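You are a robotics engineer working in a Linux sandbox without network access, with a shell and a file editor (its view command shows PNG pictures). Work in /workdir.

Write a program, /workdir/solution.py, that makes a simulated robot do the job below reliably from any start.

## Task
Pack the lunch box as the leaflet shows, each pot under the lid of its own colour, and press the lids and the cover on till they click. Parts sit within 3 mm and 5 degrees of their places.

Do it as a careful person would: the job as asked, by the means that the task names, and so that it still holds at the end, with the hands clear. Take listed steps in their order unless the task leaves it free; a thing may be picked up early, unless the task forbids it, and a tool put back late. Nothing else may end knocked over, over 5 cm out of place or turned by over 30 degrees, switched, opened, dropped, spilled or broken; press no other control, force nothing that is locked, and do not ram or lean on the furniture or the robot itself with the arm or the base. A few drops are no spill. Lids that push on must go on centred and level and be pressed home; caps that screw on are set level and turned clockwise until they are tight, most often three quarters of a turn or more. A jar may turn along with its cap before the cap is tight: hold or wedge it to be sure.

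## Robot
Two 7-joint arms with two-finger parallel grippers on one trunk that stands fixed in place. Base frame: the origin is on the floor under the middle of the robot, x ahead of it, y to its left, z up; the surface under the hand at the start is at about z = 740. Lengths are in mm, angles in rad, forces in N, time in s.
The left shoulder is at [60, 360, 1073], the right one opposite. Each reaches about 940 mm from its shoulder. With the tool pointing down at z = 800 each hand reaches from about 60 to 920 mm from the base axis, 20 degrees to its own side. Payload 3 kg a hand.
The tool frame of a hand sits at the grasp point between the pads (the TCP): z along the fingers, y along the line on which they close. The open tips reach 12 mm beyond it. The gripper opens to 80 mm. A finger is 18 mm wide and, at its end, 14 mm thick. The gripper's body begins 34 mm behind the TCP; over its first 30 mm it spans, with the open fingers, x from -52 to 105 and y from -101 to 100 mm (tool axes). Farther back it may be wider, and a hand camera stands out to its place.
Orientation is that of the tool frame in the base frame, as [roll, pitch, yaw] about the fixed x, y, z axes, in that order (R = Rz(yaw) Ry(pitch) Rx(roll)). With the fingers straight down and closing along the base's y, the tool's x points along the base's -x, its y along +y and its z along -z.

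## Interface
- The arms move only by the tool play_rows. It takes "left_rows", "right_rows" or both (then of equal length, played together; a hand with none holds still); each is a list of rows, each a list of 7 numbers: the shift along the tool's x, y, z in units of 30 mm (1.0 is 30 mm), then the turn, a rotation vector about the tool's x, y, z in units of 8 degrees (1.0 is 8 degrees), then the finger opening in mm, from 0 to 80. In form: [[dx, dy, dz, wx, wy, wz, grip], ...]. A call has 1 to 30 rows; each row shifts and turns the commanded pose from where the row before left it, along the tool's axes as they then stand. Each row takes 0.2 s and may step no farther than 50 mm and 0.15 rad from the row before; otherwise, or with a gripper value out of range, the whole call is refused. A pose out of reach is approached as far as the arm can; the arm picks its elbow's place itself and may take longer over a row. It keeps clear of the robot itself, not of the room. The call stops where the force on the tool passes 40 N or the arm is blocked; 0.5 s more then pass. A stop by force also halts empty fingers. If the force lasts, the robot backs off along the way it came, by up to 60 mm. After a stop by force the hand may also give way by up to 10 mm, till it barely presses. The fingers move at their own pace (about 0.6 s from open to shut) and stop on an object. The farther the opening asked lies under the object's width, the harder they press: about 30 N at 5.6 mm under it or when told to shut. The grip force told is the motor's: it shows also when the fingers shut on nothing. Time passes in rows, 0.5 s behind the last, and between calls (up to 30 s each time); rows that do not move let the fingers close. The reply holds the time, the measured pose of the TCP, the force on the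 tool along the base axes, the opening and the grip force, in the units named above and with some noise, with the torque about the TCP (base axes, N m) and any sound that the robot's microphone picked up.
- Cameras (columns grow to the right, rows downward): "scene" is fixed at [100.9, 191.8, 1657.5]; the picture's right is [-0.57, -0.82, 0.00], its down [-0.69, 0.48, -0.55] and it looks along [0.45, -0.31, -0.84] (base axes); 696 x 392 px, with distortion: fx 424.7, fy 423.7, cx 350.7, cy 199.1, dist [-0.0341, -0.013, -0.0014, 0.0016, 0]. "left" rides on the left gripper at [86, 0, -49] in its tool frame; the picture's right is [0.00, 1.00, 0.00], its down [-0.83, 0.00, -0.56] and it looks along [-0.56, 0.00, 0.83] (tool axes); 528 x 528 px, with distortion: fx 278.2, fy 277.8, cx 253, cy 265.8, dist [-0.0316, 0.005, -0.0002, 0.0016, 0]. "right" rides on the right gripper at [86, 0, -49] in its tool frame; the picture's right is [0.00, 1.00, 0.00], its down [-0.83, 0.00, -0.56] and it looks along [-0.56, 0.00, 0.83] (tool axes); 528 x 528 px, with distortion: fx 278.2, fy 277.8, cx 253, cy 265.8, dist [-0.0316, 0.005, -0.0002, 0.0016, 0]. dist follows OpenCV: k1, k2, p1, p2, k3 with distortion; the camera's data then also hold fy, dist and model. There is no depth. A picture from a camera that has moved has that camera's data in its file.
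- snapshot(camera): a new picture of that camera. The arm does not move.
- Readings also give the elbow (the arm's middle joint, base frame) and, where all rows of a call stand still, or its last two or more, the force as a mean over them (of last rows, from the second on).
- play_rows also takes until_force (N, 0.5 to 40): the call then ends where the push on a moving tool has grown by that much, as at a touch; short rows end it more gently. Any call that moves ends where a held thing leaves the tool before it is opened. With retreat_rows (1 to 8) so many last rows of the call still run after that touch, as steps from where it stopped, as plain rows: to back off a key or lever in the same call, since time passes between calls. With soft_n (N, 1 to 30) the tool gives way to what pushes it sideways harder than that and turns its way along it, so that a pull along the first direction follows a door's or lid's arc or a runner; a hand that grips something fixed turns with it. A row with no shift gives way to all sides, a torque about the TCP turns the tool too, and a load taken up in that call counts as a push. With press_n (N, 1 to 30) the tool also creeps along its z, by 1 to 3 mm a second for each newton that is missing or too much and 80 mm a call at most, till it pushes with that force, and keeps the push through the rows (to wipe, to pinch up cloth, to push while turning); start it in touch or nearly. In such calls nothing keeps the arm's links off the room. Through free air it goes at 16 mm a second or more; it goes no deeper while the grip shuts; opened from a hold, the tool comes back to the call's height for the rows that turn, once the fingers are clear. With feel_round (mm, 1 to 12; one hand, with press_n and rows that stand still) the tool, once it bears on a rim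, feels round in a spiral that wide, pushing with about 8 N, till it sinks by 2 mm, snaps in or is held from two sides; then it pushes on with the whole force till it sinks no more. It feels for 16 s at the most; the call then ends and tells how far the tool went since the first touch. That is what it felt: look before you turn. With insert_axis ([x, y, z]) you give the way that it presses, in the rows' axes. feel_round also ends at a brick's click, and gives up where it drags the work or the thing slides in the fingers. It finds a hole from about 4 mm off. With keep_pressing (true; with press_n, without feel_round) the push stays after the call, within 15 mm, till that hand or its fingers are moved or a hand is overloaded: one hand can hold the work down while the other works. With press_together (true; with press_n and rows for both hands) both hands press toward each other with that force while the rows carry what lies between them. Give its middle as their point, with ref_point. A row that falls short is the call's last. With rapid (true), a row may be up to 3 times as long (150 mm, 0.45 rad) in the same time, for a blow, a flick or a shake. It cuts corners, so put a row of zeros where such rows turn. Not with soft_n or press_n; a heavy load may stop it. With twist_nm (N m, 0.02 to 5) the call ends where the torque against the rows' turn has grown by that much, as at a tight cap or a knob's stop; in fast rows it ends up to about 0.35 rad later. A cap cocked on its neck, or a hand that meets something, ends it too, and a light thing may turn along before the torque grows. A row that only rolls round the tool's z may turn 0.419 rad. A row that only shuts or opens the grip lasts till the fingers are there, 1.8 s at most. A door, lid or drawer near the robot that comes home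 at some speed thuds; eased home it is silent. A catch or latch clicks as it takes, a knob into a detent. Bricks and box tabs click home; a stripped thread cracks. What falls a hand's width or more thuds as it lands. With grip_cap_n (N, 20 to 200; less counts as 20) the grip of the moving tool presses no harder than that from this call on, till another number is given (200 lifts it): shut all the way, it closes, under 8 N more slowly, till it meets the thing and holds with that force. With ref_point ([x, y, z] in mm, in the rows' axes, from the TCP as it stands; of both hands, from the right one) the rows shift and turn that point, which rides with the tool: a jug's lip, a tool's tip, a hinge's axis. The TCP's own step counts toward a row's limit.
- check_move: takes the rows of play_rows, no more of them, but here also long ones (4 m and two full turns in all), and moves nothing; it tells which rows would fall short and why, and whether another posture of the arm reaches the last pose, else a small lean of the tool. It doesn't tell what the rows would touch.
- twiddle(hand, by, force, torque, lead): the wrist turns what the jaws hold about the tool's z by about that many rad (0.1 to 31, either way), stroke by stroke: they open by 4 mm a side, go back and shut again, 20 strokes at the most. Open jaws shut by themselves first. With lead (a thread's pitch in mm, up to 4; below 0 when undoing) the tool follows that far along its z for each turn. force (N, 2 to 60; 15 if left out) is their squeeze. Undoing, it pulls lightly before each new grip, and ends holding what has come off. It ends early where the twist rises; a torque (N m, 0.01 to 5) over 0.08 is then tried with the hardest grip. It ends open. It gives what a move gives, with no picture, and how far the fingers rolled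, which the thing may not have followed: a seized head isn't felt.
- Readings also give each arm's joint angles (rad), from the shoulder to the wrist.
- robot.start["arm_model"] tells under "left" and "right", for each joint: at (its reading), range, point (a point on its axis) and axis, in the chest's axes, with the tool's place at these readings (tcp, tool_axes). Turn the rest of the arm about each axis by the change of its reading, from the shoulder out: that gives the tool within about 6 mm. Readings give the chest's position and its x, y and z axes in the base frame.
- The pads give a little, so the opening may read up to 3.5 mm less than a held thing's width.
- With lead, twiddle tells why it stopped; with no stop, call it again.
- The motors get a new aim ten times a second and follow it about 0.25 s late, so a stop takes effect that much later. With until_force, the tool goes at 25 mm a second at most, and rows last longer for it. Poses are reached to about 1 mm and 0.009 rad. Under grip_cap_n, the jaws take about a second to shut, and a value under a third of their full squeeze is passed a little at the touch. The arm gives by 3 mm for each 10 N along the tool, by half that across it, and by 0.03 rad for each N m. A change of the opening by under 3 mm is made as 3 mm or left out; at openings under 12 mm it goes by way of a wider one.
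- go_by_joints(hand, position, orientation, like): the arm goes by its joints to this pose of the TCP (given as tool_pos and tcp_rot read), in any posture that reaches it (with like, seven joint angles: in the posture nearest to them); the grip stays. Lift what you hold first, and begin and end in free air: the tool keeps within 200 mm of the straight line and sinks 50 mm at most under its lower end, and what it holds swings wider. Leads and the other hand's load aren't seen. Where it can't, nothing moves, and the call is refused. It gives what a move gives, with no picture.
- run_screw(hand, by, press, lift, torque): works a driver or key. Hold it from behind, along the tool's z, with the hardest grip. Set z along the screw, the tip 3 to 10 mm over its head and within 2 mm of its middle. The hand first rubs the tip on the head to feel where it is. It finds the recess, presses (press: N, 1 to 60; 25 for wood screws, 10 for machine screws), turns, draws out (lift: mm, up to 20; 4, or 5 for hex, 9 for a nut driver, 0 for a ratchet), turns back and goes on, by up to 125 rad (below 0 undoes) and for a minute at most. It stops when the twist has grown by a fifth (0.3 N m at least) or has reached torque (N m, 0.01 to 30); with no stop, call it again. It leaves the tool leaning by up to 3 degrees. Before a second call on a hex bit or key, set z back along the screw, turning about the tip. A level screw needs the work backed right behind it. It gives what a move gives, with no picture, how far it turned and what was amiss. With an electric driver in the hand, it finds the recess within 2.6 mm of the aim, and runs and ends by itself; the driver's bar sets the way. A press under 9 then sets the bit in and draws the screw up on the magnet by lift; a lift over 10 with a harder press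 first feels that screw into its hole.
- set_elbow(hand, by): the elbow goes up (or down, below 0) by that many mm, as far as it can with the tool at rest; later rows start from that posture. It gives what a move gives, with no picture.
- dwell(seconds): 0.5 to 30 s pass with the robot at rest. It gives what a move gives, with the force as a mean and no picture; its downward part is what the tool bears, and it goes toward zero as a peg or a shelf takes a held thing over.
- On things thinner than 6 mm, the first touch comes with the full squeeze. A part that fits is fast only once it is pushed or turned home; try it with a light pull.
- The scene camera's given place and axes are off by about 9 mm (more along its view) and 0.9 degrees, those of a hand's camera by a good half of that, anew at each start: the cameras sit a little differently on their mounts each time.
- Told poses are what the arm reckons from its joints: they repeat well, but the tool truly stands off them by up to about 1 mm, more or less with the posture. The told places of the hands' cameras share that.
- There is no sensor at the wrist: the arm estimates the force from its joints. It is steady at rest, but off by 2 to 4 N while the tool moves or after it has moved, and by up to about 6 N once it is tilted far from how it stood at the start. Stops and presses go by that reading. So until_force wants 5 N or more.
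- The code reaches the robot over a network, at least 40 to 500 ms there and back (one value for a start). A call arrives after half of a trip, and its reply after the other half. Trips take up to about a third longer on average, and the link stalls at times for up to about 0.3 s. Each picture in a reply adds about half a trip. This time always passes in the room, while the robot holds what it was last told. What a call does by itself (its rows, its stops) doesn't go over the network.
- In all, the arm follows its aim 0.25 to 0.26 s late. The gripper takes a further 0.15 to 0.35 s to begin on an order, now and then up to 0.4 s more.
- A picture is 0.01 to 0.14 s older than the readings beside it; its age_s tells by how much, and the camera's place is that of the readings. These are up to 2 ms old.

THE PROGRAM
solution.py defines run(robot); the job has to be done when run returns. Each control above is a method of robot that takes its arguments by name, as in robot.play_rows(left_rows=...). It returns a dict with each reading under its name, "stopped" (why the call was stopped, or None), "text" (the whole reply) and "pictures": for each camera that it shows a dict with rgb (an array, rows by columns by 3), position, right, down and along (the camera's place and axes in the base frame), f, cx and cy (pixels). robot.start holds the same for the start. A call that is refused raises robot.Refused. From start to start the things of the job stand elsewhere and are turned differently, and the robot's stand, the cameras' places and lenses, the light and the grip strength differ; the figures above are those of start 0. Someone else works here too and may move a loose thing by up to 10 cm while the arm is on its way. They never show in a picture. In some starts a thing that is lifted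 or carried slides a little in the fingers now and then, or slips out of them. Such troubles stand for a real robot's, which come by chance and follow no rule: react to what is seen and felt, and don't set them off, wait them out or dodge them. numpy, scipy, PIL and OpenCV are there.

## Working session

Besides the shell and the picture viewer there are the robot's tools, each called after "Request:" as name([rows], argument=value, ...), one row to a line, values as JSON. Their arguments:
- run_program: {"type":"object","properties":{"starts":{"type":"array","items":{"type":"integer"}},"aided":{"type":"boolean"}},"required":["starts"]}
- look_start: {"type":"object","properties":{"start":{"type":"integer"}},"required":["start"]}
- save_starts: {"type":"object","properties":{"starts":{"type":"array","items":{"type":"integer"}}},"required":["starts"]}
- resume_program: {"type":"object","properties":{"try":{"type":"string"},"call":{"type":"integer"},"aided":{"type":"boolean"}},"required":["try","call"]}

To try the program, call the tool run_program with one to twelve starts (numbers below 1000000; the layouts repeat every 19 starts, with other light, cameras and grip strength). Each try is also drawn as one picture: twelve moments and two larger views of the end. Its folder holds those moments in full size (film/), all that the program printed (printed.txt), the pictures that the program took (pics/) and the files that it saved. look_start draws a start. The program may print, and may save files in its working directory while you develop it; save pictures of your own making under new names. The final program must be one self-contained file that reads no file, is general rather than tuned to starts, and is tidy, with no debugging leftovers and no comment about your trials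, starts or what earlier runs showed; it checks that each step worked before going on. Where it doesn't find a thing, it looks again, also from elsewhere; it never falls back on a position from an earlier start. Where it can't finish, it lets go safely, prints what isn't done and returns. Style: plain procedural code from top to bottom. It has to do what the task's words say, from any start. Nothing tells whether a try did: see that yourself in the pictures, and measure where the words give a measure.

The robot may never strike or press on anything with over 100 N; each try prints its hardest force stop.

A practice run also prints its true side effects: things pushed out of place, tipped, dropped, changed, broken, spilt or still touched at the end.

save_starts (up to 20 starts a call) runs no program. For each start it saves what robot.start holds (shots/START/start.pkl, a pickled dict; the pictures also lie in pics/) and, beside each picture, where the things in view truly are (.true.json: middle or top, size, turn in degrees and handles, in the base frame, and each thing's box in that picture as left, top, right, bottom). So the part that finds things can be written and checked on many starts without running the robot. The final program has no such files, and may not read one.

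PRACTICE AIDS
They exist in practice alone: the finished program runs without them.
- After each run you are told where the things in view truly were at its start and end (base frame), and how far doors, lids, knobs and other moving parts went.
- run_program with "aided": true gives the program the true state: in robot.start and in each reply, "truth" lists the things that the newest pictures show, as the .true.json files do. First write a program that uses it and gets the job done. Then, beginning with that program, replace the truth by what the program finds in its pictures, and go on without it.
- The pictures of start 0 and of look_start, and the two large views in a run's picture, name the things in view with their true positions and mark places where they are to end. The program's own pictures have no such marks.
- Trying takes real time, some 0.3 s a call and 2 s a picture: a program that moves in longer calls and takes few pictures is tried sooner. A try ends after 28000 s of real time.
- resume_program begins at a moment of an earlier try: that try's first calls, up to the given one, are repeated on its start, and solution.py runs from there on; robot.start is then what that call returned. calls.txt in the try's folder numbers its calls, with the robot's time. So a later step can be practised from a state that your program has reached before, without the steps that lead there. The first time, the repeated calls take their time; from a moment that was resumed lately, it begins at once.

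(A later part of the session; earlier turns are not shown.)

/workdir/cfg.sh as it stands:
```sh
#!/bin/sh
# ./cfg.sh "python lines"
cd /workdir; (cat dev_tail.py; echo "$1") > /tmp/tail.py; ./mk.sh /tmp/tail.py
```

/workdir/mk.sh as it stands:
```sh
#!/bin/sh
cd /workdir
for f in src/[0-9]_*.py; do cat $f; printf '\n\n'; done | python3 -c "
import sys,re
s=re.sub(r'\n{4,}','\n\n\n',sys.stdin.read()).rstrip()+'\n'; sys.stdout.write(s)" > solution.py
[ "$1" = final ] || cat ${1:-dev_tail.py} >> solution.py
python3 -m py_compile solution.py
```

```bash
cd /workdir && cat src/4_room.py src/5_looking.py src/6_planning.py
```

```text
# ---------------------------------------------------------------- room for the hand

CELL, CORNER, TALL = 6.0, np.array([150.0, -850.0]), 250.0
GRID = CORNER + CELL * np.moveaxis(np.mgrid[:170, :250], 0, -1)


def map_clutter(views):
    """How high other things may stand: space is free where a picture sees the table or the kit through it."""
    masks = []
    for view in views:
        table = (likeness(view, cv2.GaussianBlur(view.rgb, (3, 3), 0), "table")[0] > 0.5).astype(np.uint8)
        kit = np.zeros_like(table)
        for name, T in W.things.items():
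            corners = np.concatenate([shape.points for shape in KIT[name].body + KIT[name].outline])
            paint(kit, project(view, apply(T, corners)), 1)
        _, labels, stats, _ = cv2.connectedComponentsWithStats(table | cv2.dilate(kit, square(9)), connectivity=4)
        clear = ((labels > 0) & (stats[labels, cv2.CC_STAT_AREA] > 5000)).astype(np.uint8)
        masks.append(cv2.erode(cv2.dilate(clear, square(5)), square(9)))
    heights = np.zeros(GRID.shape[:2], np.float32)
    standing = np.ones(heights.shape, bool)
    for z in range(0, 120, 8):
        points = np.column_stack([GRID[standing], np.full(standing.sum(), TABLE + z)])
        seen, free = np.zeros((2, len(points)), bool)
        for view, mask in zip(views, masks):
            pixels = project(view, points)
            inside = in_picture(view, pixels)
            columns, rows = pixels[inside].round().astype(int).T
            free[inside] |= mask[rows, columns] > 0
            seen |= inside & ~hidden(view, points, ignore=KIT)
        standing[standing] = seen & ~free
        heights[standing] = z + 8
    heights[heights > 110] = TALL
    x = GRID[..., 0]
    front = np.where((heights == TALL) & (x > 740), x, 2000).min(0)  # at the back stand leaflets, leaning away
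    front = cv2.erode(front[None], np.ones((1, 21), np.uint8))
    slope = np.where((front > 770) & (x >= front), (x - front + CELL) / np.tan(np.radians(23)), TALL)
    return np.minimum(heights, slope).astype(np.float32)


def height_map(ignore=()):
    """The heights of the clutter and of the kit above the table, with a margin all round."""
    heights = W.clutter.copy()
    for name, T in W.things.items():
        for shape in KIT[name].body if name not in ignore else ():
            layer, points = np.zeros_like(heights), apply(T, shape.points)
            paint(layer, ((points[:, :2] - CORNER) / CELL)[:, ::-1], points[:, 2].max() - TABLE)
            heights = np.maximum(heights, layer)
    return cv2.dilate(heights, square(3))


def sheet(xs, ys, z):
    """Points that cover a rectangle."""
    spans = [np.linspace(low, high, int((high - low) / 9) + 2) for low, high in (xs, ys)]
    return np.array([(x, y, z) for x in spans[0] for y in spans[1]])


HAND_BODY = np.concatenate([sheet((-19, 19), (-101, 101), -36), sheet((-26, 26), (-101, 101), -70),
                            sheet((-31, 31), (-101, 101), -110), sheet((-46, 46), (-46, 46), -112),
                            sheet((-46, 46), (-46, 46), -170), sheet((-56, -32), (-14, 14), -46),
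                            sheet((70, 108), (-14, 14), -50)])


@lru_cache(None)
def finger_points(width):
    """The tips and knuckles of the fingers in the tool frame."""
    finger = np.concatenate([sheet((-9, 9), (0, 14), TIP), sheet((-10, 10), (10, 27), -20)]) + (0, width / 2, 0)
    return np.concatenate([finger, finger * (1, -1, 1)])


def headroom(heights, points):
    """For each point, how far it is above what stands there; a bare table leaves all the room needed."""
    rows, columns = np.clip(((points[:, :2] - CORNER) / CELL).round().astype(int), 0, np.array(heights.shape) - 1).T
    below = heights[rows, columns]
    return np.where(below > 0, points[:, 2] - TABLE - below, 999.0)


def awkwardness(hand, T, width, maps):
    """How much speaks against working with the tool at this pose; with no width the fingers are sure of room."""
    body = apply(T, HAND_BODY)
    if not in_reach(hand, T) or body[:, 2].min() < TABLE + 2:
        return np.inf
    cost = 0.05 * max(0, stretch(hand, T) - 640) + 0.01 * abs(wrist_turn(hand, T) - np.mean(WRIST_TURN[hand]))
    cost += 0.5 * slant(T) + 80 * sum(gap(T, old) < 15 and np.linalg.norm((T - old)[:3, :3]) < 0.5 for old in W.failed)
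    for heights, weight in zip(maps, (1.0, 0.1)):
        cost += weight * 8 * np.clip(4 - headroom(heights, body).min(), 0, 25)
        if width:
            cost += weight * 6 * np.clip(3 - headroom(heights, apply(T, finger_points(width))).min(), 0, 10)
    return cost


def room_maps(name):
    heights = height_map(ignore=(name,))
    return heights, cv2.dilate(heights, square(5))


def taken_up(name, points):
    """How many of some points lie inside the table, the clutter or the kit, but for the named thing."""
    inside = (points[:, 2] < TABLE - 1) | (headroom(W.clutter, points) < 0)
    for other, T in W.things.items():
        if other != name and np.linalg.norm(points - T[:3, 3], axis=1).min() < np.linalg.norm(KIT[other].size):
            inside |= within(other, T, points)
    return inside.sum()


def crowding(name, T, width=0.0, slack=0.0):
    """How much speaks against shutting the fingers at this pose, for what else is in their way."""
    finger = np.mgrid[-9:10:3, 14:-slack / 2:-2.5, TIP:-25:-4].reshape(3, -1).T
    finger[:, 1] += (width + slack) / 2 + np.maximum(0, finger[:, 1]) * np.maximum(0, -6 - finger[:, 2]) / 30
    return 20 * taken_up(name, apply(T, np.concatenate([finger, finger * (1, -1, 1)]))) ** 0.5


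def clearance(hand, T, heights):
    """How far the hand and what it holds are above everything, with the tool at this pose."""
    points = [HAND_BODY, finger_points(W.grip[hand])]
    if W.held and W.held.hand == hand:
        length, width, _ = KIT[W.held.name].size
        underside = sheet((-length / 2, length / 2), (-width / 2, width / 2), 0)
        points += [apply(W.held.pose, underside), apply(W.held.pose, KIT[W.held.name].corners)]
    return headroom(heights, apply(T, np.concatenate(points))).min()


def in_the_clear(hand, T):
    """The pose, brought within reach and raised above what stands near it."""
    lift = 12 - clearance(hand, drawn_in(hand, T), height_map())
    return drawn_in(hand, shifted(T, dz=np.clip(lift, 0, HIGH - T[2, 3])))


def travel(hand, target):
    """Up, across and down, no higher than it takes to clear everything; the last stretch may be felt along."""
    heights, start = height_map(), W.aim[hand]
    level = max(start[2, 3], target[2, 3])
    for T in between(hand, start, target, 12):
        level = max(level, min(HIGH, T[2, 3] + 22 - clearance(hand, T, np.maximum(heights, 35))))
    doubt = np.clip(8 - clearance(hand, target, heights), 0, level - target[2, 3])
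    legs = [drawn_in(hand, at_height(T, level)) for T in (start, target)]
    legs.append(drawn_in(hand, shifted(target, dz=doubt)) if doubt else target)
    if not all(np.allclose(T, W.aim[hand], rtol=0, atol=1e-3) or move(hand, T) for T in legs):
        return False
    return not doubt or move(hand, target, step=5, until_force=9)
# ---------------------------------------------------------------- looking round

SURVEY = {"left": ((540, 200, 25), (740, 400, 15), (760, 200, 15), (760, -30, 15)),          # x, y and lean
          "right": ((520, -700, 25), (540, -450, 25), (760, -450, 15), (760, -170, 15), (540, -130, 25))}
CLOSE = ((-90, 0), (-90, 28), (0, 0), (90, 0), (90, 28), (180, 0))                           # turn and lean
WIDE = ((-70, 12), (20, 12), (110, 12))


def survey(shift=(0, 0)):
    """Pictures of the whole table from above."""
    views = []
    for hand, spots in SURVEY.items():
        take_turn(hand)
        move(hand, drawn_in(hand, at_height(W.aim[hand], HIGH)))
        for x, y, lean in spots:
            move(hand, drawn_in(hand, hand_pose(x + shift[0], y + shift[1], HIGH, 0, lean)))
            views.append(snapshot(hand))
    return views


def circle(hand, T, height, stations):
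    """Pictures of a place from several sides."""
    take_turn(hand)
    W.grip[hand], views = W.grip[hand] if W.held else 80.0, []
    for turn, lean in stations:
        yaw = bearing(hand, T) + (turn if hand == "right" else -turn)
        pose = frame(*T[:2, 3], TABLE + height, yaw) @ hand_pose(1.6 * lean, 0, -lean / 3, 0, lean)
        travel(hand, in_the_clear(hand, pose))
        views.append(snapshot(hand))
    return views


def get_bearings():
    """Find the box, calibrate both hand cameras on it, then find the parts and map what else is there."""
    for shift in ((0, 0), (-50, 60), (30, -70), (-80, -40)):
        W.things = {}
        views = survey(shift)
        W.balance = {hand: white_balance([view for view in views if view.hand == hand]) for hand in HANDS}
        box = find_box(views)
        if box is None:
            continue
        W.things["box"] = box
        W.clutter = map_clutter(views)
        close = {hand: circle(hand, box, 120, CLOSE) for hand in HANDS}
        if all(calibrate(hand, [view for view in views if view.hand == hand], close[hand], box) for hand in HANDS):
            break
    else:
        raise Trouble("the box was not found")
    W.things["box"] = box_way_round(close["right"] + close["left"], W.things["box"])
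    for name in sorted(STEPS, key=lambda name: KIT[name].colour == "white"):   # glints on the others look white too
        T = detect(views, name)
        if T is not None:
            W.things[name] = T
    dividers = [T for name, T in W.things.items() if KIT[name].rest]
    if len(dividers) == 2:
        W.things["rack"] = frame(*np.mean(dividers, axis=0)[:2, 3], TABLE, heading(dividers[0]))
    W.clutter = map_clutter(views + close["right"] + close["left"])


def note(name, T):
    """Note a new pose of a thing; what is packed goes with the box."""
    if name == "box":
        T = min((T, T @ frame(yaw=180)), key=lambda pose: abs(wrap(heading(pose) - heading(W.things["box"]))))
        for other in W.packed:
            W.things[other] = T @ inverse(W.things["box"]) @ W.things[other]
    W.things[name] = T


def spot(view, name):
    """Correct a thing's pose from one picture; tells whether it is there."""
    T = fit([view], name, W.things[name])
    share, expected = support([view], name, T, 3.0)
    if share < 0.5 or expected < 30:
        return False
    note(name, T)
    return True


def inspect(name, T):
    """The pose of a thing from close by and from all sides, or None if it is not there after all."""
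    hand = min(HANDS, key=lambda hand: np.linalg.norm(T[:3, 3] - SHOULDER[hand]) + 150 * (hand == "left"))
    views = circle(hand, frame(*middle(name, T)), middle(name, T)[2] - TABLE + 100, CLOSE)
    T = locate(views, name, [T])
    return None if T is None else right_way_up(views, name, T)


def search(name):
    """Find a thing that is not where it was: from above its old place, else all over the table."""
    old = W.things[name] if name == "box" else W.things.pop(name, None)
    for shift in (None, (0, 0), (-60, 70))[old is None:]:
        views = circle(W.hand, old, 220, WIDE) if shift is None else survey(shift)
        T = detect(views, name) if name == "box" else locate(views, name)
        if T is not None and name != "box":
            T = inspect(name, T)
        if T is not None:
            note(name, T)
            return
    raise Trouble(f"the {name} was not found")
# ---------------------------------------------------------------- choosing how to take hold

def plan(kind, cost, hand, start, grasp, width=0.0, slack=0.0, goal=None, second=None):
    """kind: pack, ferry or drag; start and goal: poses of the thing; grasp: the tool's pose in the thing's frame;
    width and slack: what the fingers shut on and open by; second: the other hand's grasp, if it takes over."""
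    return SimpleNamespace(kind=kind, cost=cost, hand=hand, start=start, grasp=grasp, width=width, slack=slack,
                           goal=goal, second=second)


def cheapest(ways):
    return min(ways, key=lambda way: way.cost, default=plan("pack", np.inf, None, None, None))


def grasp_pose(name, side=0.0, lean=0.0):
    """The usual grasp of a thing; leaning fingers hold with their lower corners."""
    grip = KIT[name].hold
    return hand_pose(grip.x, 0, grip.tips + abs(lean) / 20, side, lean) @ frame(x=np.clip(lean / 3, -6, 6), z=-TIP)


def stances(name, T, boxed):
    """The poses in which a thing is the same; in the box, round ones are held across their cell's diagonal."""
    period = KIT[name].period
    if period or not boxed:
        return [T @ frame(yaw=turn) for turn in np.arange(0, 360, period or 15)]
    return [frame(*T[:3, 3], heading(W.things["box"]) + turn) for turn in (45, 135, 225, 315)]


def seat_of(name):
    return W.things["box"] @ KIT[name].seat


def in_box(T):
    x, y, _ = apply(inverse(W.things["box"]), T[:3, 3])
    return abs(x) < KIT["box"].size[0] / 2 and abs(y) < KIT["box"].size[1] / 2


def in_order(name, T):
    """Whether a thing stands upright on the table, in its rack or at its own seat."""
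    if in_box(T):
        return tilt(T) < 5 and gap(T, seat_of(name)) < 7 and name != "cover"
    return tilt(T) < 5 and T[2, 3] < TABLE + KIT[name].rest + 2


def best_pose(hand, poses, grasp, width, maps):
    """Of some poses of a thing, the one that the hand works at most easily, with its cost."""
    costs = [awkwardness(hand, T @ grasp, width, maps) for T in poses]
    return min(costs), poses[int(np.argmin(costs))]


def best_way(name, source, places=None, leans=(0,)):
    """The hand and grasp that take a thing most easily to its seat, or to one of some places on the table."""
    maps, grip, boxed, ways = room_maps(name), KIT[name].hold, in_box(source), []
    sources, goals = stances(name, source, boxed), places or stances(name, seat_of(name), True)
    for hand, side, lean in product(HANDS, (0, 180) if KIT[name].period == 360 else (0,), leans):
        grasp = grasp_pose(name, side, lean)
        taking, start = best_pose(hand, sources, grasp, 0 if boxed else grip.width + 12, maps)
        taking += 0 if boxed else crowding(name, start @ grasp, grip.width, 10)
        putting, goal = best_pose(hand, goals, grasp, grip.width + 8 if places else 0, maps)
        ways.append(plan("ferry" if places else "pack", taking + putting + (hand == "left"), hand, start, grasp,
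                         grip.width, grip.slack if boxed else 12, goal))
    return cheapest(ways)


def free_places(name):
    """Poses on bare table between the arms."""
    room = CELL * cv2.distanceTransform((height_map(ignore=(name,)) == 0).astype(np.uint8), cv2.DIST_L2, 5)
    spots = GRID[::4, ::4][(room > np.hypot(*KIT[name].size[:2]) / 2 + 20)[::4, ::4]]
    distances = np.linalg.norm(spots - (520, -80), axis=1) + 999 * (spots[:, 0] < 400)
    nearest = [k for k in np.argsort(distances)[:6] if distances[k] < 400]
    return [frame(x, y, TABLE, yaw) for x, y in spots[nearest] for yaw in range(0, 360, 30)]


# ---------------------------------------------------------------- picking up what has fallen

RIGHTS_ITSELF = {"pot": 30.0, "lid": 50.0}                           # let go at less of a tilt, it falls upright
REACH_OVER = 78.0                                                    # between two hands side by side on one thing


def pinches(name):
    """Grasps from all sides of a thing, each with the width between the pads."""
    grip, height, end = KIT[name].hold, KIT[name].size[2], extent(name)[0] / 2 - 11
    if not KIT[name].period:
        levels, past = ((28, 39.5), 6) if name.endswith("pot") else ((6.5,), 4.5)
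        for z, side, lean in product(levels, range(0, 360, 15), range(-180, 180, 10)):
            yield hand_pose(0, 0, z, side, lean) @ frame(z=past - TIP), grip.width
        for side, roll in product(range(0, 360, 15), (90, -90)):     # by its two faces
            yield frame(z=height / 2, yaw=side, roll=roll) @ hand_pose(0, 0, 11, 0) @ frame(z=-TIP), height
        return
    stations = (grip.x, -end) if name == "spoon" else (grip.x, -end, end)
    for x, roll, side in product(stations, (0,) if name == "cover" else (0, 90, 180, 270), (0, 180)):
        across, deep = (height, grip.width) if roll % 180 else (grip.width, height)
        tips = deep / 2 - min(7, deep + 0.3)
        yield frame(x, 0, height / 2, roll=roll) @ hand_pose(0, 0, tips, side) @ frame(z=-TIP), across


def resting(name, grasp, place=np.eye(4)):
    """The pose in which a thing held so is set down on a place: as upright as a leaning hand can make it."""
    T = hand_pose(0, 0, 0, 0, np.degrees(np.arcsin(np.clip(grasp[2, 0], -0.52, 0.56)))) @ inverse(grasp)
    return on_table(name, place @ shifted(T, *-middle(name, T)))


def second_grasp(name, first):
    """The grasp from above with which the other hand can take a thing over, or None if it has no room."""
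    x, camera_end = first[0, 3], first[0, 0]
    if slant(first) > 150 and not KIT[name].period:
        return grasp_pose(name, heading(first) + 90)
    if slant(first) > 150 and (name != "spoon" or x < -30):
        return grasp_pose(name, 180 * (camera_end > 0))
    if KIT[name].period == 180 and slant(first) > 80 and x * camera_end > 40:
        return shifted(grasp_pose(name, 180 * (x < 0)), dx=x - np.sign(x) * REACH_OVER - KIT[name].hold.x)
    return None


def best_rescue(name, source):
    """The easiest way to pick up a thing that lies anyhow and to get it upright again."""
    maps, divider, ways = room_maps(name), bool(KIT[name].rest), []
    if not KIT[name].period:
        source = source @ frame(yaw=np.degrees(np.arctan2(source[2, 1], source[2, 0])))
    for grasp, width in pinches(name):
        if slant(source @ grasp) > 46 or apply(inverse(grasp), KIT[name].corners)[:, 2].min() < PALM + 2:
            continue
        cost, second = crowding(name, source @ grasp, width, 8) + 0.3 * abs(grasp[0, 3]), None
        left_over = tilt(resting(name, grasp))
        if left_over < RIGHTS_ITSELF.get(kind_of(name), 5):
            kind, cost = "pack" if divider else "ferry", cost + left_over
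        elif (second := second_grasp(name, grasp)) is not None:
            kind, cost = "pack" if divider else "ferry", cost + 60
        else:
            kind, cost = "ferry", cost + 150
        ways += [plan(kind, cost + awkwardness(hand, source @ grasp, 0, maps), hand, source, grasp, width, 8,
                      second=second) for hand in HANDS]
    return cheapest(ways)


# ---------------------------------------------------------------- choosing what to do next

def best_lift(name, source):
    """Straight into the box if one hand can do that with ease, else first to a place where it can."""
    if not in_order(name, source):
        return best_rescue(name, source)
    way = best_way(name, source)
    if way.cost > 25 and not KIT[name].rest and (places := free_places(name)):
        ferry = best_way(name, source, places, (0, 12, -12, 24, -24, 34, -31))
        ferry.cost += 15 + best_way(name, ferry.goal).cost
        way = cheapest([way, ferry])
    return way


def best_drag(name, source):
    """The easiest way to draw a thing along, with the shut fingers on its top, to where it is easier to lift."""
    maps, points, ends, ways = room_maps(name), apply(source, filling(name)), [], []
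    lengthwise, wedged = np.degrees(np.arctan2(source[1, 0], source[0, 0])), taken_up(name, points)
    for course, length in product(range(0, 360, 30), (40, 80)):
        pull = frame(yaw=lengthwise + course)[:3, 0]
        if all(taken_up(name, points + along * pull) <= wedged for along in range(5, length + 1, 5)):
            cost = best_lift(name, shifted(source, *length * pull)).cost
            ends.append((min(cost, 300 + length * pull[0]) + length / 20, length, pull))
    if not ends:
        return cheapest(ways)
    later, length, pull = min(ends, key=lambda end: end[0])
    x, y, _ = middle(name, source) + 8 * pull
    for hand, roll, yaw in product(HANDS, (0, -18, 18, -28, 28), range(0, 360, 15)):
        tool = hand_pose(x, y, highest(name, source), yaw) @ frame(roll=roll) @ frame(y=-14 * np.sign(roll), z=-TIP)
        cost = awkwardness(hand, tool, 0, maps)
        if cost < 200:
            cost += crowding(name, tool) + awkwardness(hand, shifted(tool, *length * pull), 0, maps)
        ways.append(plan("drag", 20 + later + cost, hand, source, inverse(source) @ tool,
                         goal=shifted(source, *length * pull)))
    return cheapest(ways)


def choose_way(name):
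    """A thing is lifted, unless it is hemmed in or too far off and lies flat enough to be drawn along."""
    source = W.things[name]
    way = best_lift(name, source)
    flat = abs(source[2, :3]).max() > 0.99 and highest(name, source) - lowest(name, source) < extent(name)[0] / 3
    if way.cost > 100 and flat and not (KIT[name].rest and abs(source[2, 2]) > 0.5):
        way = cheapest([way, best_drag(name, source)])
    return way
```

```bash
cd /workdir && cat src/7_handling.py; cat dev_tail.py
```

```text
# ---------------------------------------------------------------- taking and putting

def depth(name, tool):
    """How far the finger tips reach down past a thing's top."""
    return highest(name, W.things[name]) - apply(tool, (0, 0, TIP))[2]


def way_out(tool):
    """The steepest direction along the pads, scaled to a rise of one."""
    up = UP - tool[:3, 1] * tool[2, 1]
    return up / up[2]


def over(name, tool, margin):
    """A tool's pose at a thing, drawn back till the finger tips are by a margin above it."""
    return shifted(tool, *way_out(tool) * (depth(name, tool) + margin))


def approach(name, way):
    """Hover over a thing and look at it; tells whether it is where it was thought to be.

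    A fallen thing has just been seen from all sides, and may well be hidden from here.
    """
    take_turn(way.hand)
    W.things[name], W.grip[way.hand] = way.start, way.width + way.slack
    arrived = travel(way.hand, over(name, way.start @ way.grasp, 28))
    if not arrived:
        W.failed.append(way.start @ way.grasp)
        rise(way.hand, 50)
    if spot(snapshot(way.hand), name) or arrived and not in_order(name, way.start):
        return arrived
    search(name)
    return False


def shut_on(hand, width):
    """Shut the fingers; tells whether something of that width is between them."""
    set_grip(hand, 0)
    return abs(opening(hand) + 0.7 - width) < 2.5


def note_hold(name, hand, T, grasp, width):
    """Note that a hand has shut on a thing at a pose, and so has drawn it to the middle between its fingers."""
    pose = inverse(measured(hand)) @ T
    W.held = SimpleNamespace(name=name, hand=hand, pose=shifted(pose, dy=-(pose @ grasp)[1, 3]), width=width)


def take(name, way):
    """Take hold of a thing; tells whether the fingers have it."""
    hand = way.hand
    if not approach(name, way):
        return False
    goal = W.things[name] @ way.grasp
    if line_up(hand, over(name, goal, 4), 0.4 if way.width < 10 else 1.0):
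        lower(hand, goal[2, 3], along=way_out(goal))
    if measured(hand)[2, 3] < goal[2, 3] + 2.5 and shut_on(hand, way.width):
        W.homes.setdefault(name, W.things[name])
        note_hold(name, hand, W.things.pop(name), way.grasp, way.width)
        return True
    W.failed.append(goal)
    set_grip(hand, way.width + way.slack)
    move(hand, over(name, goal, 28), step=6)
    if not in_order(name, way.start):
        search(name)
    return False


def drag(name, way):
    """Bear lightly on a thing and draw it along."""
    hand = way.hand
    if not approach(name, way):
        return
    touch = W.things[name] @ way.grasp
    if move(hand, shifted(touch, dz=8), step=8, until_force=8) and not lower(hand, touch[2, 3] - 16, step=1.0):
        move(hand, shifted(W.aim[hand], dz=-1.5))
        before = measured(hand)
        move(hand, shifted(W.aim[hand], *(way.goal - way.start)[:2, 3]), step=4, until_force=14)
        W.things[name] = shifted(W.things[name], *(measured(hand) - before)[:2, 3])
    else:
        W.failed.append(touch)
    rise(hand, 40)


def let_go():
    """Open the fingers a little and draw them up past the thing."""
    held = W.held
    note_release()
    set_grip(held.hand, held.width + KIT[held.name].hold.slack)
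    rise(held.hand, depth(held.name, W.aim[held.hand]) + 14, step=4)


def check_hold(view):
    """Correct the pose of the held thing from a picture; it counts as sunk or tipped only if that shows clearly.

    A divider is seen edge on, which does not tell its height.
    """
    name, T, pads = W.held.name, view.tool @ W.held.pose, view.tool @ frame(z=6)
    loose, proof = (SLIDING + ("pitch",), 0.04) if KIT[name].rest else (FLOATING, 0.2)
    fits = [(fit([view], name, T, (8, 4, 2, 2), SLIDING, pads), proof)]
    fits += [(fit([view], name, T, reaches, loose, pads), 0) for reaches in ((24, 12, 6, 3, 2), (10, 5, 3, 2), (4, 2))]
    T, _ = max(fits, key=lambda entry: support([view], name, entry[0], 1.0)[0] + entry[1])
    W.held.pose = inverse(view.tool) @ T


def set_aside():
    """Put the held thing on a free place, else where it came from; an upright divider goes back into its rack."""
    name, hand, grasp = W.held.name, W.held.hand, inverse(W.held.pose)
    poses = stances(name, W.homes[name], False)
    racked = KIT[name].rest and slant(grasp) < 20
    if not racked:
        poses = [resting(name, grasp, place) for place in free_places(name) or poses]
    pose = best_pose(hand, poses, grasp, W.held.width + 8, room_maps(name))[1]
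    travel(hand, shifted(pose, dz=20) @ grasp)
    if racked:
        check_hold(snapshot(hand))
    goal = pose @ inverse(W.held.pose)
    line_up(hand, shifted(goal, dz=12), 0.4 if racked else 3)
    spare = apply(goal, finger_points(W.held.width))[:, 2].min() - TABLE
    lower(hand, goal[2, 3] - min(2, spare - 2), step=1.5)
    let_go()
    W.things[name] = frame(*pose[:3, 3], heading(pose)) if tilt(pose) < 5 else pose


def meeting(giver, first, second):
    """A thing's pose in mid-air at which two hands with these grasps come at it from their own sides.

    All of it is pitched, as no wrist can turn a camera to the far side.
    """
    down = first[:3, 2] + second[:3, 2] + 0.1 * (first[:3, 0] + second[:3, 0])
    left = (first[:3, 2] - second[:3, 2]) * (1 if giver == "right" else -1)
    T = np.eye(4)
    T[:3, :3] = Rotation.align_vectors([(0, 1, 0), -UP], [100 * left, down])[0].as_matrix()
    T[:3, 3] = -apply(T, (first[:3, 3] + second[:3, 3]) / 2)
    return frame(500, 0, TABLE + 100 + 0.45 * slant(first), pitch=28) @ T


def hand_over(second):
    """Pass the held thing to the other hand, if that gets hold of it; the empty hand goes out of the way."""
    name, giver, taker, heights = W.held.name, W.held.hand, OTHER[W.held.hand], height_map()
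    grasps, width = {giver: inverse(W.held.pose), taker: second}, KIT[name].hold.width
    T = meeting(giver, grasps[giver], second)
    T = shifted(T, dz=np.clip(20 - min(clearance(hand, T @ grasps[hand], heights) for hand in HANDS), 0, 120))
    aside = {hand: shifted(plumb(T @ grasps[hand]), dy=170 if hand == "left" else -170) for hand in HANDS}
    W.grip[taker] = min(width + 24, 80)
    try:
        if all(travel(hand, aside[hand]) for hand in (giver, taker)) and move(giver, T @ grasps[giver]):
            T = measured(giver) @ W.held.pose
            if (move(taker, *(T @ second @ frame(z=z) for z in (-100, -30)))
                    and move(taker, T @ second, step=3, until_force=9) and shut_on(taker, width)):
                note_hold(name, taker, T, second, width)
    finally:
        for hand in HANDS:
            if not W.held or W.held.hand != hand:
                set_grip(hand, opening(hand) + 16)
                move(hand, W.aim[hand] @ frame(z=-100), aside[hand], step=20)
    move(W.held.hand, aside[W.held.hand])
    take_turn(W.held.hand)


# ---------------------------------------------------------------- into the box

NUDGES = ((0, 0, 0), (0, 0, 0), (1, 0, 0), (-1, 0, 0), (0, 1, 0), (0, -1, 0),    # x, y and yaw, in units of play
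          (2, 0, 0), (-2, 0, 0), (0, 0, 0.7), (0, 0, -0.7), (3, 0, 0), (-3, 0, 0), (4, 0, 0), (-4, 0, 0))


def sight_seat(name):
    """Hover over the box and look at it and at the held thing; gives the pose that this is to take, or None."""
    hand, pot = W.held.hand, name.replace("lid", "pot")
    for _ in range(3):
        take_turn(hand)
        grasp = inverse(W.held.pose)
        cost, seat = best_pose(hand, stances(name, seat_of(name), True), grasp, 0, room_maps(name))
        turn = inverse(seat_of(name)) @ seat
        offset = (W.things["box"] - seat)[:2, 3] if pot == name else -50 * (seat @ grasp)[:2, 0]
        hover = at_height(shifted(seat, *offset), TABLE + 72) @ grasp
        if not (np.isfinite(cost) and travel(hand, in_the_clear(hand, hover))):
            break
        view = snapshot(hand)
        check_hold(view)
        box_shows = name == "cover" or spot(view, "box")
        if pot != name and (spot(view, pot) or box_shows):
            return frame(*W.things[pot][:3, 3], heading(seat_of(name) @ turn))
        if box_shows:
            return seat_of(name) @ turn
        search("box")
    return None


def insert(name):
    """Set the held thing into its seat; tells whether it went all the way down."""
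    hand, way = W.held.hand, KIT[name].fit
    for nudge in NUDGES if KIT[name].rest else NUDGES[:6]:
        seat = sight_seat(name)
        if seat is None:
            break
        x, y, yaw = way.play * np.array(nudge)
        high, entry, stop = (at_height(seat @ frame(x, y, 0, yaw), TABLE + z) @ inverse(W.held.pose)
                             for z in (64, way.entry, way.stop))
        if (move(hand, high, step=5, until_force=12)
                and line_up(hand, shifted(entry, dz=2.5), 0.38 * way.play, W.held.pose)):
            lower(hand, stop[2, 3] - 1, step=1.0)
        reached = (measured(hand) @ W.held.pose)[2, 3] - TABLE
        dev(name, "short by", round(reached - way.stop, 1))
        if reached < way.stop + way.short:
            return True
        move(hand, high, step=6)
        early = reached - (way.entry if reached > way.entry - 1.5 else RIM)
        if 1.5 < early < 8:                                          # it hangs lower in the fingers than was thought
            W.held.pose = W.held.pose @ frame(z=-early)
    return False


def centre(name):
    """Lift the held thing a little within the box and set it down again right on its place."""
    hand, now = W.held.hand, measured(W.held.hand) @ W.held.pose
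    seat = min(stances(name, seat_of(name), True), key=lambda T: abs(wrap(heading(T) - heading(now))))
    goal = at_height(seat, now[2, 3]) @ inverse(W.held.pose)
    rise(hand, 3)
    line_up(hand, shifted(goal, dz=3), 0.5, W.held.pose, above=4)
    lower(hand, goal[2, 3] - 0.5, step=1.0)


def press(hand, forces):
    """Push straight down, harder each time; tells whether the click was heard."""
    for force in forces:
        lower(hand, measured(hand)[2, 3] - 28, force, step=1.0)
        dev("pressed to", round(measured(hand)[2, 3] - TIP - TABLE, 1), force, W.snapped)
        if W.snapped:
            return True
    return False


def fasten(name):
    """Press the held lid or cover home and let it go; if it has not clicked, press on its middle."""
    hand, height = W.held.hand, KIT[name].size[2]
    if press(hand, (26,)):
        W.packed.append(name)
        if name != "cover":                                          # a hard push drags the pot aside
            centre(name)
    let_go()
    if name not in W.packed:
        x, y, z = W.things[name][:3, 3]
        move(hand, hand_pose(x, y, z + height + TIP + 10, heading(W.aim[hand])))
        set_grip(hand, 0)
        if press(hand, (26, 36)) or abs(measured(hand)[2, 3] - TIP - height - seat_of(name)[2, 3]) < 1:
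            W.packed.append(name)
        rise(hand, 15)


# ---------------------------------------------------------------- checking what is packed

LEEWAY = {"pot": 3.5, "lid": 1.4, "spoon": 1.8}                      # the rest are held in place by the box


def note_seated(name):
    T = W.things[name]
    W.things[name] = frame(*T[:2, 3], seat_of(name)[2, 3], heading(T))
    if name.endswith("lid"):
        W.things[name.replace("lid", "pot")] = at_height(W.things[name], TABLE + FLOOR)


def look_at_box():
    """A picture of the whole box from above, with its pose brought up to date as long as it is open."""
    for _ in range(3):
        W.grip[W.hand] = 80.0
        travel(W.hand, in_the_clear(W.hand, hand_pose(*W.things["box"][:2, 3], TABLE + 105, heading(W.aim[W.hand]))))
        view = snapshot(W.hand)
        if "cover" in W.packed or spot(view, "box"):
            break
        search("box")
    return view


def shows(view, name):
    """Correct a packed thing's pose from a picture; tells whether it is there, and a spoon the right way up."""
    T = fit([view], name, W.things[name], (8, 4, 2, 2))
    share, expected = support([view], name, T, 2.5)
    dev("PLACED", name, (inverse(seat_of(name)) @ T)[:2, 3], "%.2f/%d" % (share, expected))
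    if share < 0.3 or expected < 20 or name == "spoon" and tilt(right_way_up([view], name, T)) > 90:
        return False
    W.things[name] = T
    return True


def astray(name):
    """How far a thing is from its seat, as a share of its leeway."""
    error = inverse(seat_of(name)) @ W.things[name]
    turn = wrap(heading(error), KIT[name].period) if KIT[name].period else 0.0
    return max(np.linalg.norm(error[:2, 3]), abs(turn) * 0.6) / LEEWAY.get(kind_of(name), np.inf)


def tidy(names):
    """Look at packed things and centre those that are off their places; tells whether all of them show."""
    for _ in range(2 + len(names)):
        view = look_at_box()
        showing = [name for name in names if shows(view, name)]
        name = max(showing, key=astray, default=None)
        if name is None or astray(name) < 1:
            break
        if take(name, best_way(name, W.things[name])):
            centre(name)
            let_go()
            note_seated(name)
    return showing == names


def verified(name):
    """Look at a thing just packed.  A lid that has clicked is on its pot; anything else has to show there."""
    note_seated(name)
    if tidy([name]) or name.endswith("lid"):
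        return True
    W.packed.remove(name)
    if name == "cover":
        raise Trouble("the cover has clicked, but does not show on the box")
    search(name)
    if in_box(W.things[name]) and in_order(name, W.things[name]) and astray(name) < 1:
        W.packed.append(name)
    return name in W.packed


# ---------------------------------------------------------------- the job

def deliver(name):
    """One go at bringing a thing to its seat, or to a place from which that is easier."""
    if name not in W.things:
        search(name)
    way = choose_way(name)
    if not np.isfinite(way.cost):
        raise Trouble(f"the {name} is out of reach")
    if way.kind == "drag":
        drag(name, way)
        return
    if name == "cover" and way.kind == "pack":
        take_turn(way.hand)
        tidy([colour + " lid" for colour in COLOURS])
        pack("spoon")                                                # it lies loose, and may have been knocked
    if not take(name, way):
        return
    rise(way.hand, 24, step=4)
    if way.second is not None:
        hand_over(way.second)
    W.snapped = False
    if way.kind == "ferry" or slant(inverse(W.held.pose)) > 20 or not insert(name):
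        set_aside()
        if tilt(W.things[name]) > 5:
            search(name)
    elif name.endswith(("lid", "cover")):
        fasten(name)
    else:
        let_go()
        W.packed.append(name)


def pack(name):
    """Bring one thing to its seat, with a fresh look and a fresh plan after each mishap."""
    W.failed = []
    for _ in range(14):
        try:
            if name not in W.packed:
                deliver(name)
            if name in W.packed and verified(name):
                return
        except Slipped:
            rise(W.hand, 40)
            if name not in W.packed:
                search(name)
    raise Trouble(f"the {name} did not go into its place")


def run(robot):
    W.robot, W.reply, W.hand, W.held, W.snapped = robot, robot.start, "right", None, False
    W.packed, W.failed, W.homes = [], [], {}
    W.reading_offset = {hand: np.zeros(3) for hand in HANDS}
    W.aim = {hand: measured(hand) for hand in HANDS}
    W.grip = {hand: 80.0 for hand in HANDS}
    W.mount = {hand: np.eye(4) for hand in HANDS}
    try:
        get_bearings()
        for name in STEPS:
            pack(name)
    except (Trouble, robot.Refused) as trouble:
        print(f"Stopped: {trouble}.  Not packed:", ", ".join(name for name in STEPS if name not in W.packed))
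        if W.held:
            with suppress(Slipped):
                set_aside()
    for hand in HANDS:
        park(hand)


# ================================================================ development logging
import pickle, sys, time, copy, traceback
np.set_printoptions(precision=2, suppress=True, linewidth=200)
DEV = open('dev.txt', 'w')
def dev(*a): print(*a, file=DEV, flush=True)
LOG = []; TRUTH = {}; STATES = {}; PENDING = []; CONFIG = dict(drops=lambda rng: [], last='cover', go_on=True)
TN = {'box': 'lunch box', 'cover': 'lunch box cover', 'spoon': 'picnic spoon'}
def state():
    return copy.deepcopy({k: v for k, v in vars(W).items() if k not in ('robot', 'reply', 'clutter')})
def tpose(name):
    t = TRUTH.get(TN.get(name, name))
    if t is None: return None
    return frame(*t['centre'][:2], t['centre'][2], t['yaw'] + (90 if name in ('ice pack', 'spoon') else 0))
def ttilt(name): return TRUTH.get(TN.get(name, name), {}).get('tilt', 0)
def terr(name, T):
    t = tpose(name)
    return 'err None' if t is None else 'err %s tilt %.0f/%.0f' % ((apply(T, (0, 0, KIT[name].size[2] / 2)) - t[:3, 3]).round(1), tilt(T), ttilt(name))
def xyt(T): return np.r_[T[:3, 3], heading(T)]
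def callers():
    return '>'.join(reversed([f.name for f in traceback.extract_stack()[-9:-2][::-1] if f.name not in ('play', 'run', '_run', 'snapshot', '<module>', '<genexpr>', 'wrapped', '<dictcomp>', '_run_module_as_main', '_run_code', 'main')][:3]))
class Spy:
    def __init__(s, robot):
        s.r = robot; s.n = 0; s.start = robot.start; s.Refused = robot.Refused
        s.rng = np.random.default_rng(int(robot.start['pictures']['scene']['rgb'].sum()))
    def play_rows(s, **k):
        if s.n > 1400 and not getattr(s, 'over', 0): s.over = 1; CONFIG['go_on'] = False; raise Trouble('too long')
        h = 'left' if 'left_rows' in k else 'right'; rows = k[h + '_rows']; drop = False
        if W.held and W.held.name in PENDING and callers().startswith('sight_seat>travel') and sum(np.hypot(*r[:2]) for r in rows) > 1.5:
            PENDING.remove(W.held.name); i = int(s.rng.integers(max(0, len(rows) - 9), max(1, len(rows) - 2))); drop = True
            k[h + '_rows'] = rows[:i] + [r[:6] + [min(80.0, W.held.width + 25)] for r in (rows[i:] + [[0.0] * 7] * 3)[:3]]
            dev('DROP', W.held.name, i, len(rows))
        r = s.r.play_rows(**k); s.n += 1
        if drop: r = dict(r, stopped='the held thing left the tool')
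        extra = [l[:110] for l in r['text'].split('\n') if not l.startswith(('left', 'right', 't:', 'chest', 'truth'))]
        dev(f"  [{s.n}] {callers()} {h[0]} n={len(k[h+'_rows'])} pos {np.array(r[h+'_tool_pos'])} F {np.array(r[h+'_force'])} w {r[h+'_gripper_width']} {r[h+'_gripper_force']}", *extra)
        if 'left the tool' in str(r['stopped']) and not drop: dev('SLIP', W.held and W.held.name)
        STATES[s.n] = state()
        return r
    def snapshot(s, **k):
        r = s.r.snapshot(**k); s.n += 1; h = k['camera']
        for t in r.get('truth') or []: TRUTH[t['name']] = t
        LOG.append(dict(hand=h, n=s.n, tag=callers(), picture=r['pictures'][h], tool=measured(h), width=opening(h), truth=r.get('truth'), state=state()))
        dev(f"  [{s.n}] PIC {len(LOG)-1} {callers()}")
        return r
_spot, _approach, _check, _run, _search, _pack, _hand_over = spot, approach, check_hold, run, search, pack, hand_over
def spot(view, name):
    old = W.things[name]; ok = _spot(view, name); T = W.things[name]
    dev('SPOT', name, ok, '%.2f/%d' % support([view], name, T), 'change', xyt(inverse(old) @ T).round(1), terr(name, T))
    return ok
def check_hold(view):
    old = W.held.pose; _check(view); T = view.tool @ W.held.pose
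    dev('HOLD', W.held.name, xyt(inverse(old) @ W.held.pose).round(1), '%.2f/%d' % support([view], W.held.name, T), terr(W.held.name, T))
def approach(name, way):
    dev('TAKE', name, way.hand, way.kind, 'cost %.0f slant %.0f/%.0f w %.0f' % (way.cost, slant(way.grasp), slant(way.start @ way.grasp), way.width), xyt(way.start).round(), 'PASS' if way.second is not None else '')
    return _approach(name, way)
def search(name):
    t0 = time.process_time(); n = len(LOG)
    try: _search(name)
    except Trouble: dev('NOT FOUND', name, n, TRUTH.get(TN.get(name, name), {}).get('centre'), ttilt(name)); raise
    T = W.things[name]
    dev('FOUND', name, 'pics %d-%d' % (n, len(LOG) - 1), xyt(T).round(), terr(name, T), 'in box' if in_box(T) else '', '%.0fs' % (time.process_time() - t0))
def hand_over(second):
    giver = W.held.hand; _hand_over(second); dev('HANDED', W.held.hand != giver)
def pack(name):
    if STEPS.index(name) > STEPS.index(CONFIG['last']): return
    try:
        if name in FLIPS and name not in W.packed: flip(name, FLIPS.pop(name))
        _pack(name)
    except Trouble as t:
        dev('TROUBLE', t)
        if not CONFIG['go_on'] or W.held: raise
FLIPS = {}
def flip(name, roll):
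    W.failed = []
    try:
        for _ in range(4):
            way = choose_way(name)
            if way.kind != 'pack': deliver(name); continue
            if roll == 90:
                way = cheapest([plan('ferry', awkwardness(h, way.start @ g, 59, room_maps(name)), h, way.start, g, w, 12) for g, w in pinches(name) for h in HANDS if slant(g) < 5 and g[0, 3] * g[0, 0] > 40])
            if take(name, way): break
        else: return
        rise(way.hand, 24, step=4); first = inverse(W.held.pose)
        if not KIT[name].period: second = frame(z=KIT[name].size[2], roll=180) @ grasp_pose(name, -heading(first) + 90)
        elif roll == 180: second = [g for g, w in pinches(name) if slant(g) > 170 and g[0, 0] * first[0, 0] > 0 and abs(g[0, 3] + (39 if name == 'spoon' else 0)) < 4][0]
        else:
            second = [g for g, w in pinches(name) if 80 < slant(g) < 100 and g[0, 0] * first[0, 0] < 0 and abs(g[0, 3]) < 4][0]
            second = shifted(second, dx=first[0, 3] - np.sign(first[0, 3]) * REACH_OVER)
        old = KIT[name].hold.width
        if roll == 90: KIT[name].hold.width = KIT[name].size[2]
        try: hand_over(second)
        finally: KIT[name].hold.width = old
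        set_aside(); dev('FLIPPED', name, round(tilt(W.things[name])))
    except Slipped: rise(W.hand, 40)
    search(name)
def final_truth():
    box = tpose('box')
    if box is None or 'box' not in W.things: return
    box = at_height(box, TABLE); out = []
    if abs(wrap(heading(box) - heading(W.things['box']))) < 1.5: box[:3, :3] = W.things['box'][:3, :3]
    for n in STEPS[:STEPS.index(CONFIG['last']) + 1]:
        t = tpose(n)
        if t is None: out.append(n + ' ?'); continue
        e = inverse(box @ KIT[n].seat) @ t; e[2, 3] -= KIT[n].size[2] / 2
        out.append('%s %.1f/%.0f%s%s' % (n[0] + n.split()[-1][0], np.hypot(*e[:2, 3]), e[2, 3], '/%.0f' % wrap(heading(e), KIT[n].period) if KIT[n].period else '', '/T%.0f' % ttilt(n) if ttilt(n) > 1 else ''))
    dev('FINAL', ' '.join(out))
def run(robot):
    try:
        spy = Spy(robot); PENDING.extend(CONFIG['drops'](spy.rng)); FLIPS.update(CONFIG.get('flips', lambda rng: {})(spy.rng))
        _run(spy)
        if TRUTH and 'box' in W.things:
            move('right', drawn_in('right', hand_pose(*W.things['box'][:2, 3], HIGH, 0, 20))); snapshot('right'); final_truth(); park('right')
    except Exception:
        dev(traceback.format_exc()); raise
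    finally:
        pickle.dump(LOG, open('log.pkl', 'wb')); pickle.dump((STATES, getattr(W, 'clutter', None)), open('states.pkl', 'wb'))
```

```bash
cd /workdir && cp -r src src_v5 && cat t42.py | head -60; cat t41.py | head -40; cat rep.sh
```

```text
from off import *
def desc(name,w,t0):
    print(name,w.kind,w.hand,'cost %.0f'%w.cost,'w',w.width, None if w.grasp is None else ('tool',xyt(w.start@w.grasp).round(),'slant %.0f/%.0f'%(slant(w.grasp),slant(w.start@w.grasp))),'PASS' if w.second is not None else '','%.1fs'%(time.time()-t0),flush=True)
for d,i,n in (('023_start77',55,'green pot'),('023_start83',43,'green pot'),('023_start81',47,'blue pot'),('023_start90',78,'green lid'),('023_start86',43,'green pot'),('021_start41',31,'white divider')):
    L=entries('runs/'+d); W.clutter=pickle.load(open('runs/'+d+'/states.pkl','rb'))[1]
    use(L[i]); W.failed=[]; t0=time.time(); desc(n,choose_way(n),t0)
from off import *
import re
def both(views,name,T):
    out=[]
    for view in views:
        image = cv2.GaussianBlur(view.rgb.astype(np.float32), (3, 3), 0)
        for line, facing in KIT[name].marks:
            points = apply(T, line)
            sight, pixels = camera(view)[:3, 3] - points[0], project(view, points)
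            if (T[:3, :3] @ facing @ sight > 0.22 * np.linalg.norm(sight) and in_picture(view, pixels).all() and not hidden(view, points, ignore=(name,)).any()):
                s = sample(image, pixels[None])[0]; n=np.linalg.norm(s.max(0)) + 15
                out.append((np.linalg.norm(np.ptp(s, axis=0))/n,np.linalg.norm((s-np.minimum.accumulate(s)).max(0))/n))
    return np.minimum(np.array(out).reshape(-1,2),0.25)
def rep(tag,views,name,T):
    s=[]
    for P in sorted((T, T @ frame(z=2 * middle(name, np.eye(4))[2], roll=180)),key=tilt):
        c=both(views,name,P); s.append('%3.0f: %3d %.2f %.2f'%(tilt(P),len(c),*(c.mean(0) if len(c) else (0,0))))
    return '%-14s %s  %s'%(name,' | '.join(s),tag)
rows=[]
for d in sys.argv[1:]:
    L=entries(d); seen=set()
    for m in re.finditer(r'FOUND (.*?) pics (\d+)-(\d+) .* tilt (\d+)/(\d+)',open(d+'/dev.txt').read()):
        name,b,tt=m.group(1),int(m.group(3)),int(m.group(5))
        if name in('box','cover') or b+1>=len(L) or (name,tt//20) in seen or name not in L[b+1]['state']['things']: continue
        seen.add((name,tt//20)); use(L[b+1]); T=W.things.pop(name); W.held=None
        rows.append(rep('true %d %s %d'%(tt,d[-7:],b),[e['view'] for e in L[b-5:b+1]],name,T))
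    if '81' in d:
        for i in (94,111,113,117,121,123):
            v=use(L[i]); rows.append(rep('single %d'%i,[v],'spoon',fit([v],'spoon',W.things['spoon'],(8,4,2,2))))
print('\n'.join(sorted(rows,key=lambda r:r[:14].split()[-1])))
#!/bin/sh
# compact report of a run
grep -vE '^  \[' $1/dev.txt | tr -s ' ' | sed 's/ err None//; s/change //; s/\[ /[/g; s/ \]/]/g; s/\. / /g; s/\.\]/]/g' | cut -c1-130
```

```bash
cd /workdir && ./mk.sh && python3 t42.py && sed -i 's/cost, second = crowding(name, source @ grasp, width, 8) + 0.3/cost, second = 3 * crowding(name, source @ grasp, width, 8) + 0.3/' src/6_planning.py && ./mk.sh && python3 t42.py
```

```text
green pot ferry left cost 85 w 49 ('tool', array([625., -55., 774., -16.]), 'slant 60/33')  0.5s
green pot ferry right cost 46 w 49 ('tool', array([706.,  18., 769., 179.]), 'slant 50/40')  0.5s
blue pot ferry left cost 17 w 49 ('tool', array([626., -25., 789.,  -7.]), 'slant 30/31')  0.7s
green lid ferry left cost 0 w 55.5 ('tool', array([ 559., -105.,  803.,  -85.]), 'slant 0/0')  0.8s
green pot ferry left cost 60 w 49 ('tool', array([ 541., -167.,  760.,  -93.]), 'slant 180/0') PASS 0.7s
white divider drag right cost 98 w 0.0 ('tool', array([ 504., -238.,  756.,   60.]), 'slant 90/0')  0.4s
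green pot ferry right cost 157 w 42 ('tool', array([635., -56., 792.,  74.]), 'slant 90/0')  0.5s
green pot ferry right cost 46 w 49 ('tool', array([706.,  18., 769., 179.]), 'slant 50/40')  0.5s
blue pot ferry left cost 17 w 49 ('tool', array([626., -25., 789.,  -7.]), 'slant 30/31')  0.8s
green lid ferry left cost 0 w 55.5 ('tool', array([ 559., -105.,  803.,  -85.]), 'slant 0/0')  0.8s
green pot ferry left cost 60 w 49 ('tool', array([ 541., -167.,  760.,  -93.]), 'slant 180/0') PASS 0.7s
white divider drag right cost 98 w 0.0 ('tool', array([ 504., -238.,  756.,   60.]), 'slant 90/0')  0.4s
```

```bash
cd /workdir && ./cfg.sh "CONFIG.update(go_on=False, drops=lambda rng: [str(rng.choice(['white divider','orange divider']))], flips=lambda rng: {str(rng.choice(COLOURS))+' lid':180,'ice pack':int(rng.choice([90,180])),'spoon':180})" && tail -3 solution.py
```

```text
    finally:
        pickle.dump(LOG, open('log.pkl', 'wb')); pickle.dump((STATES, getattr(W, 'clutter', None)), open('states.pkl', 'wb'))
CONFIG.update(go_on=False, drops=lambda rng: [str(rng.choice(['white divider','orange divider']))], flips=lambda rng: {str(rng.choice(COLOURS))+' lid':180,'ice pack':int(rng.choice([90,180])),'spoon':180})
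```

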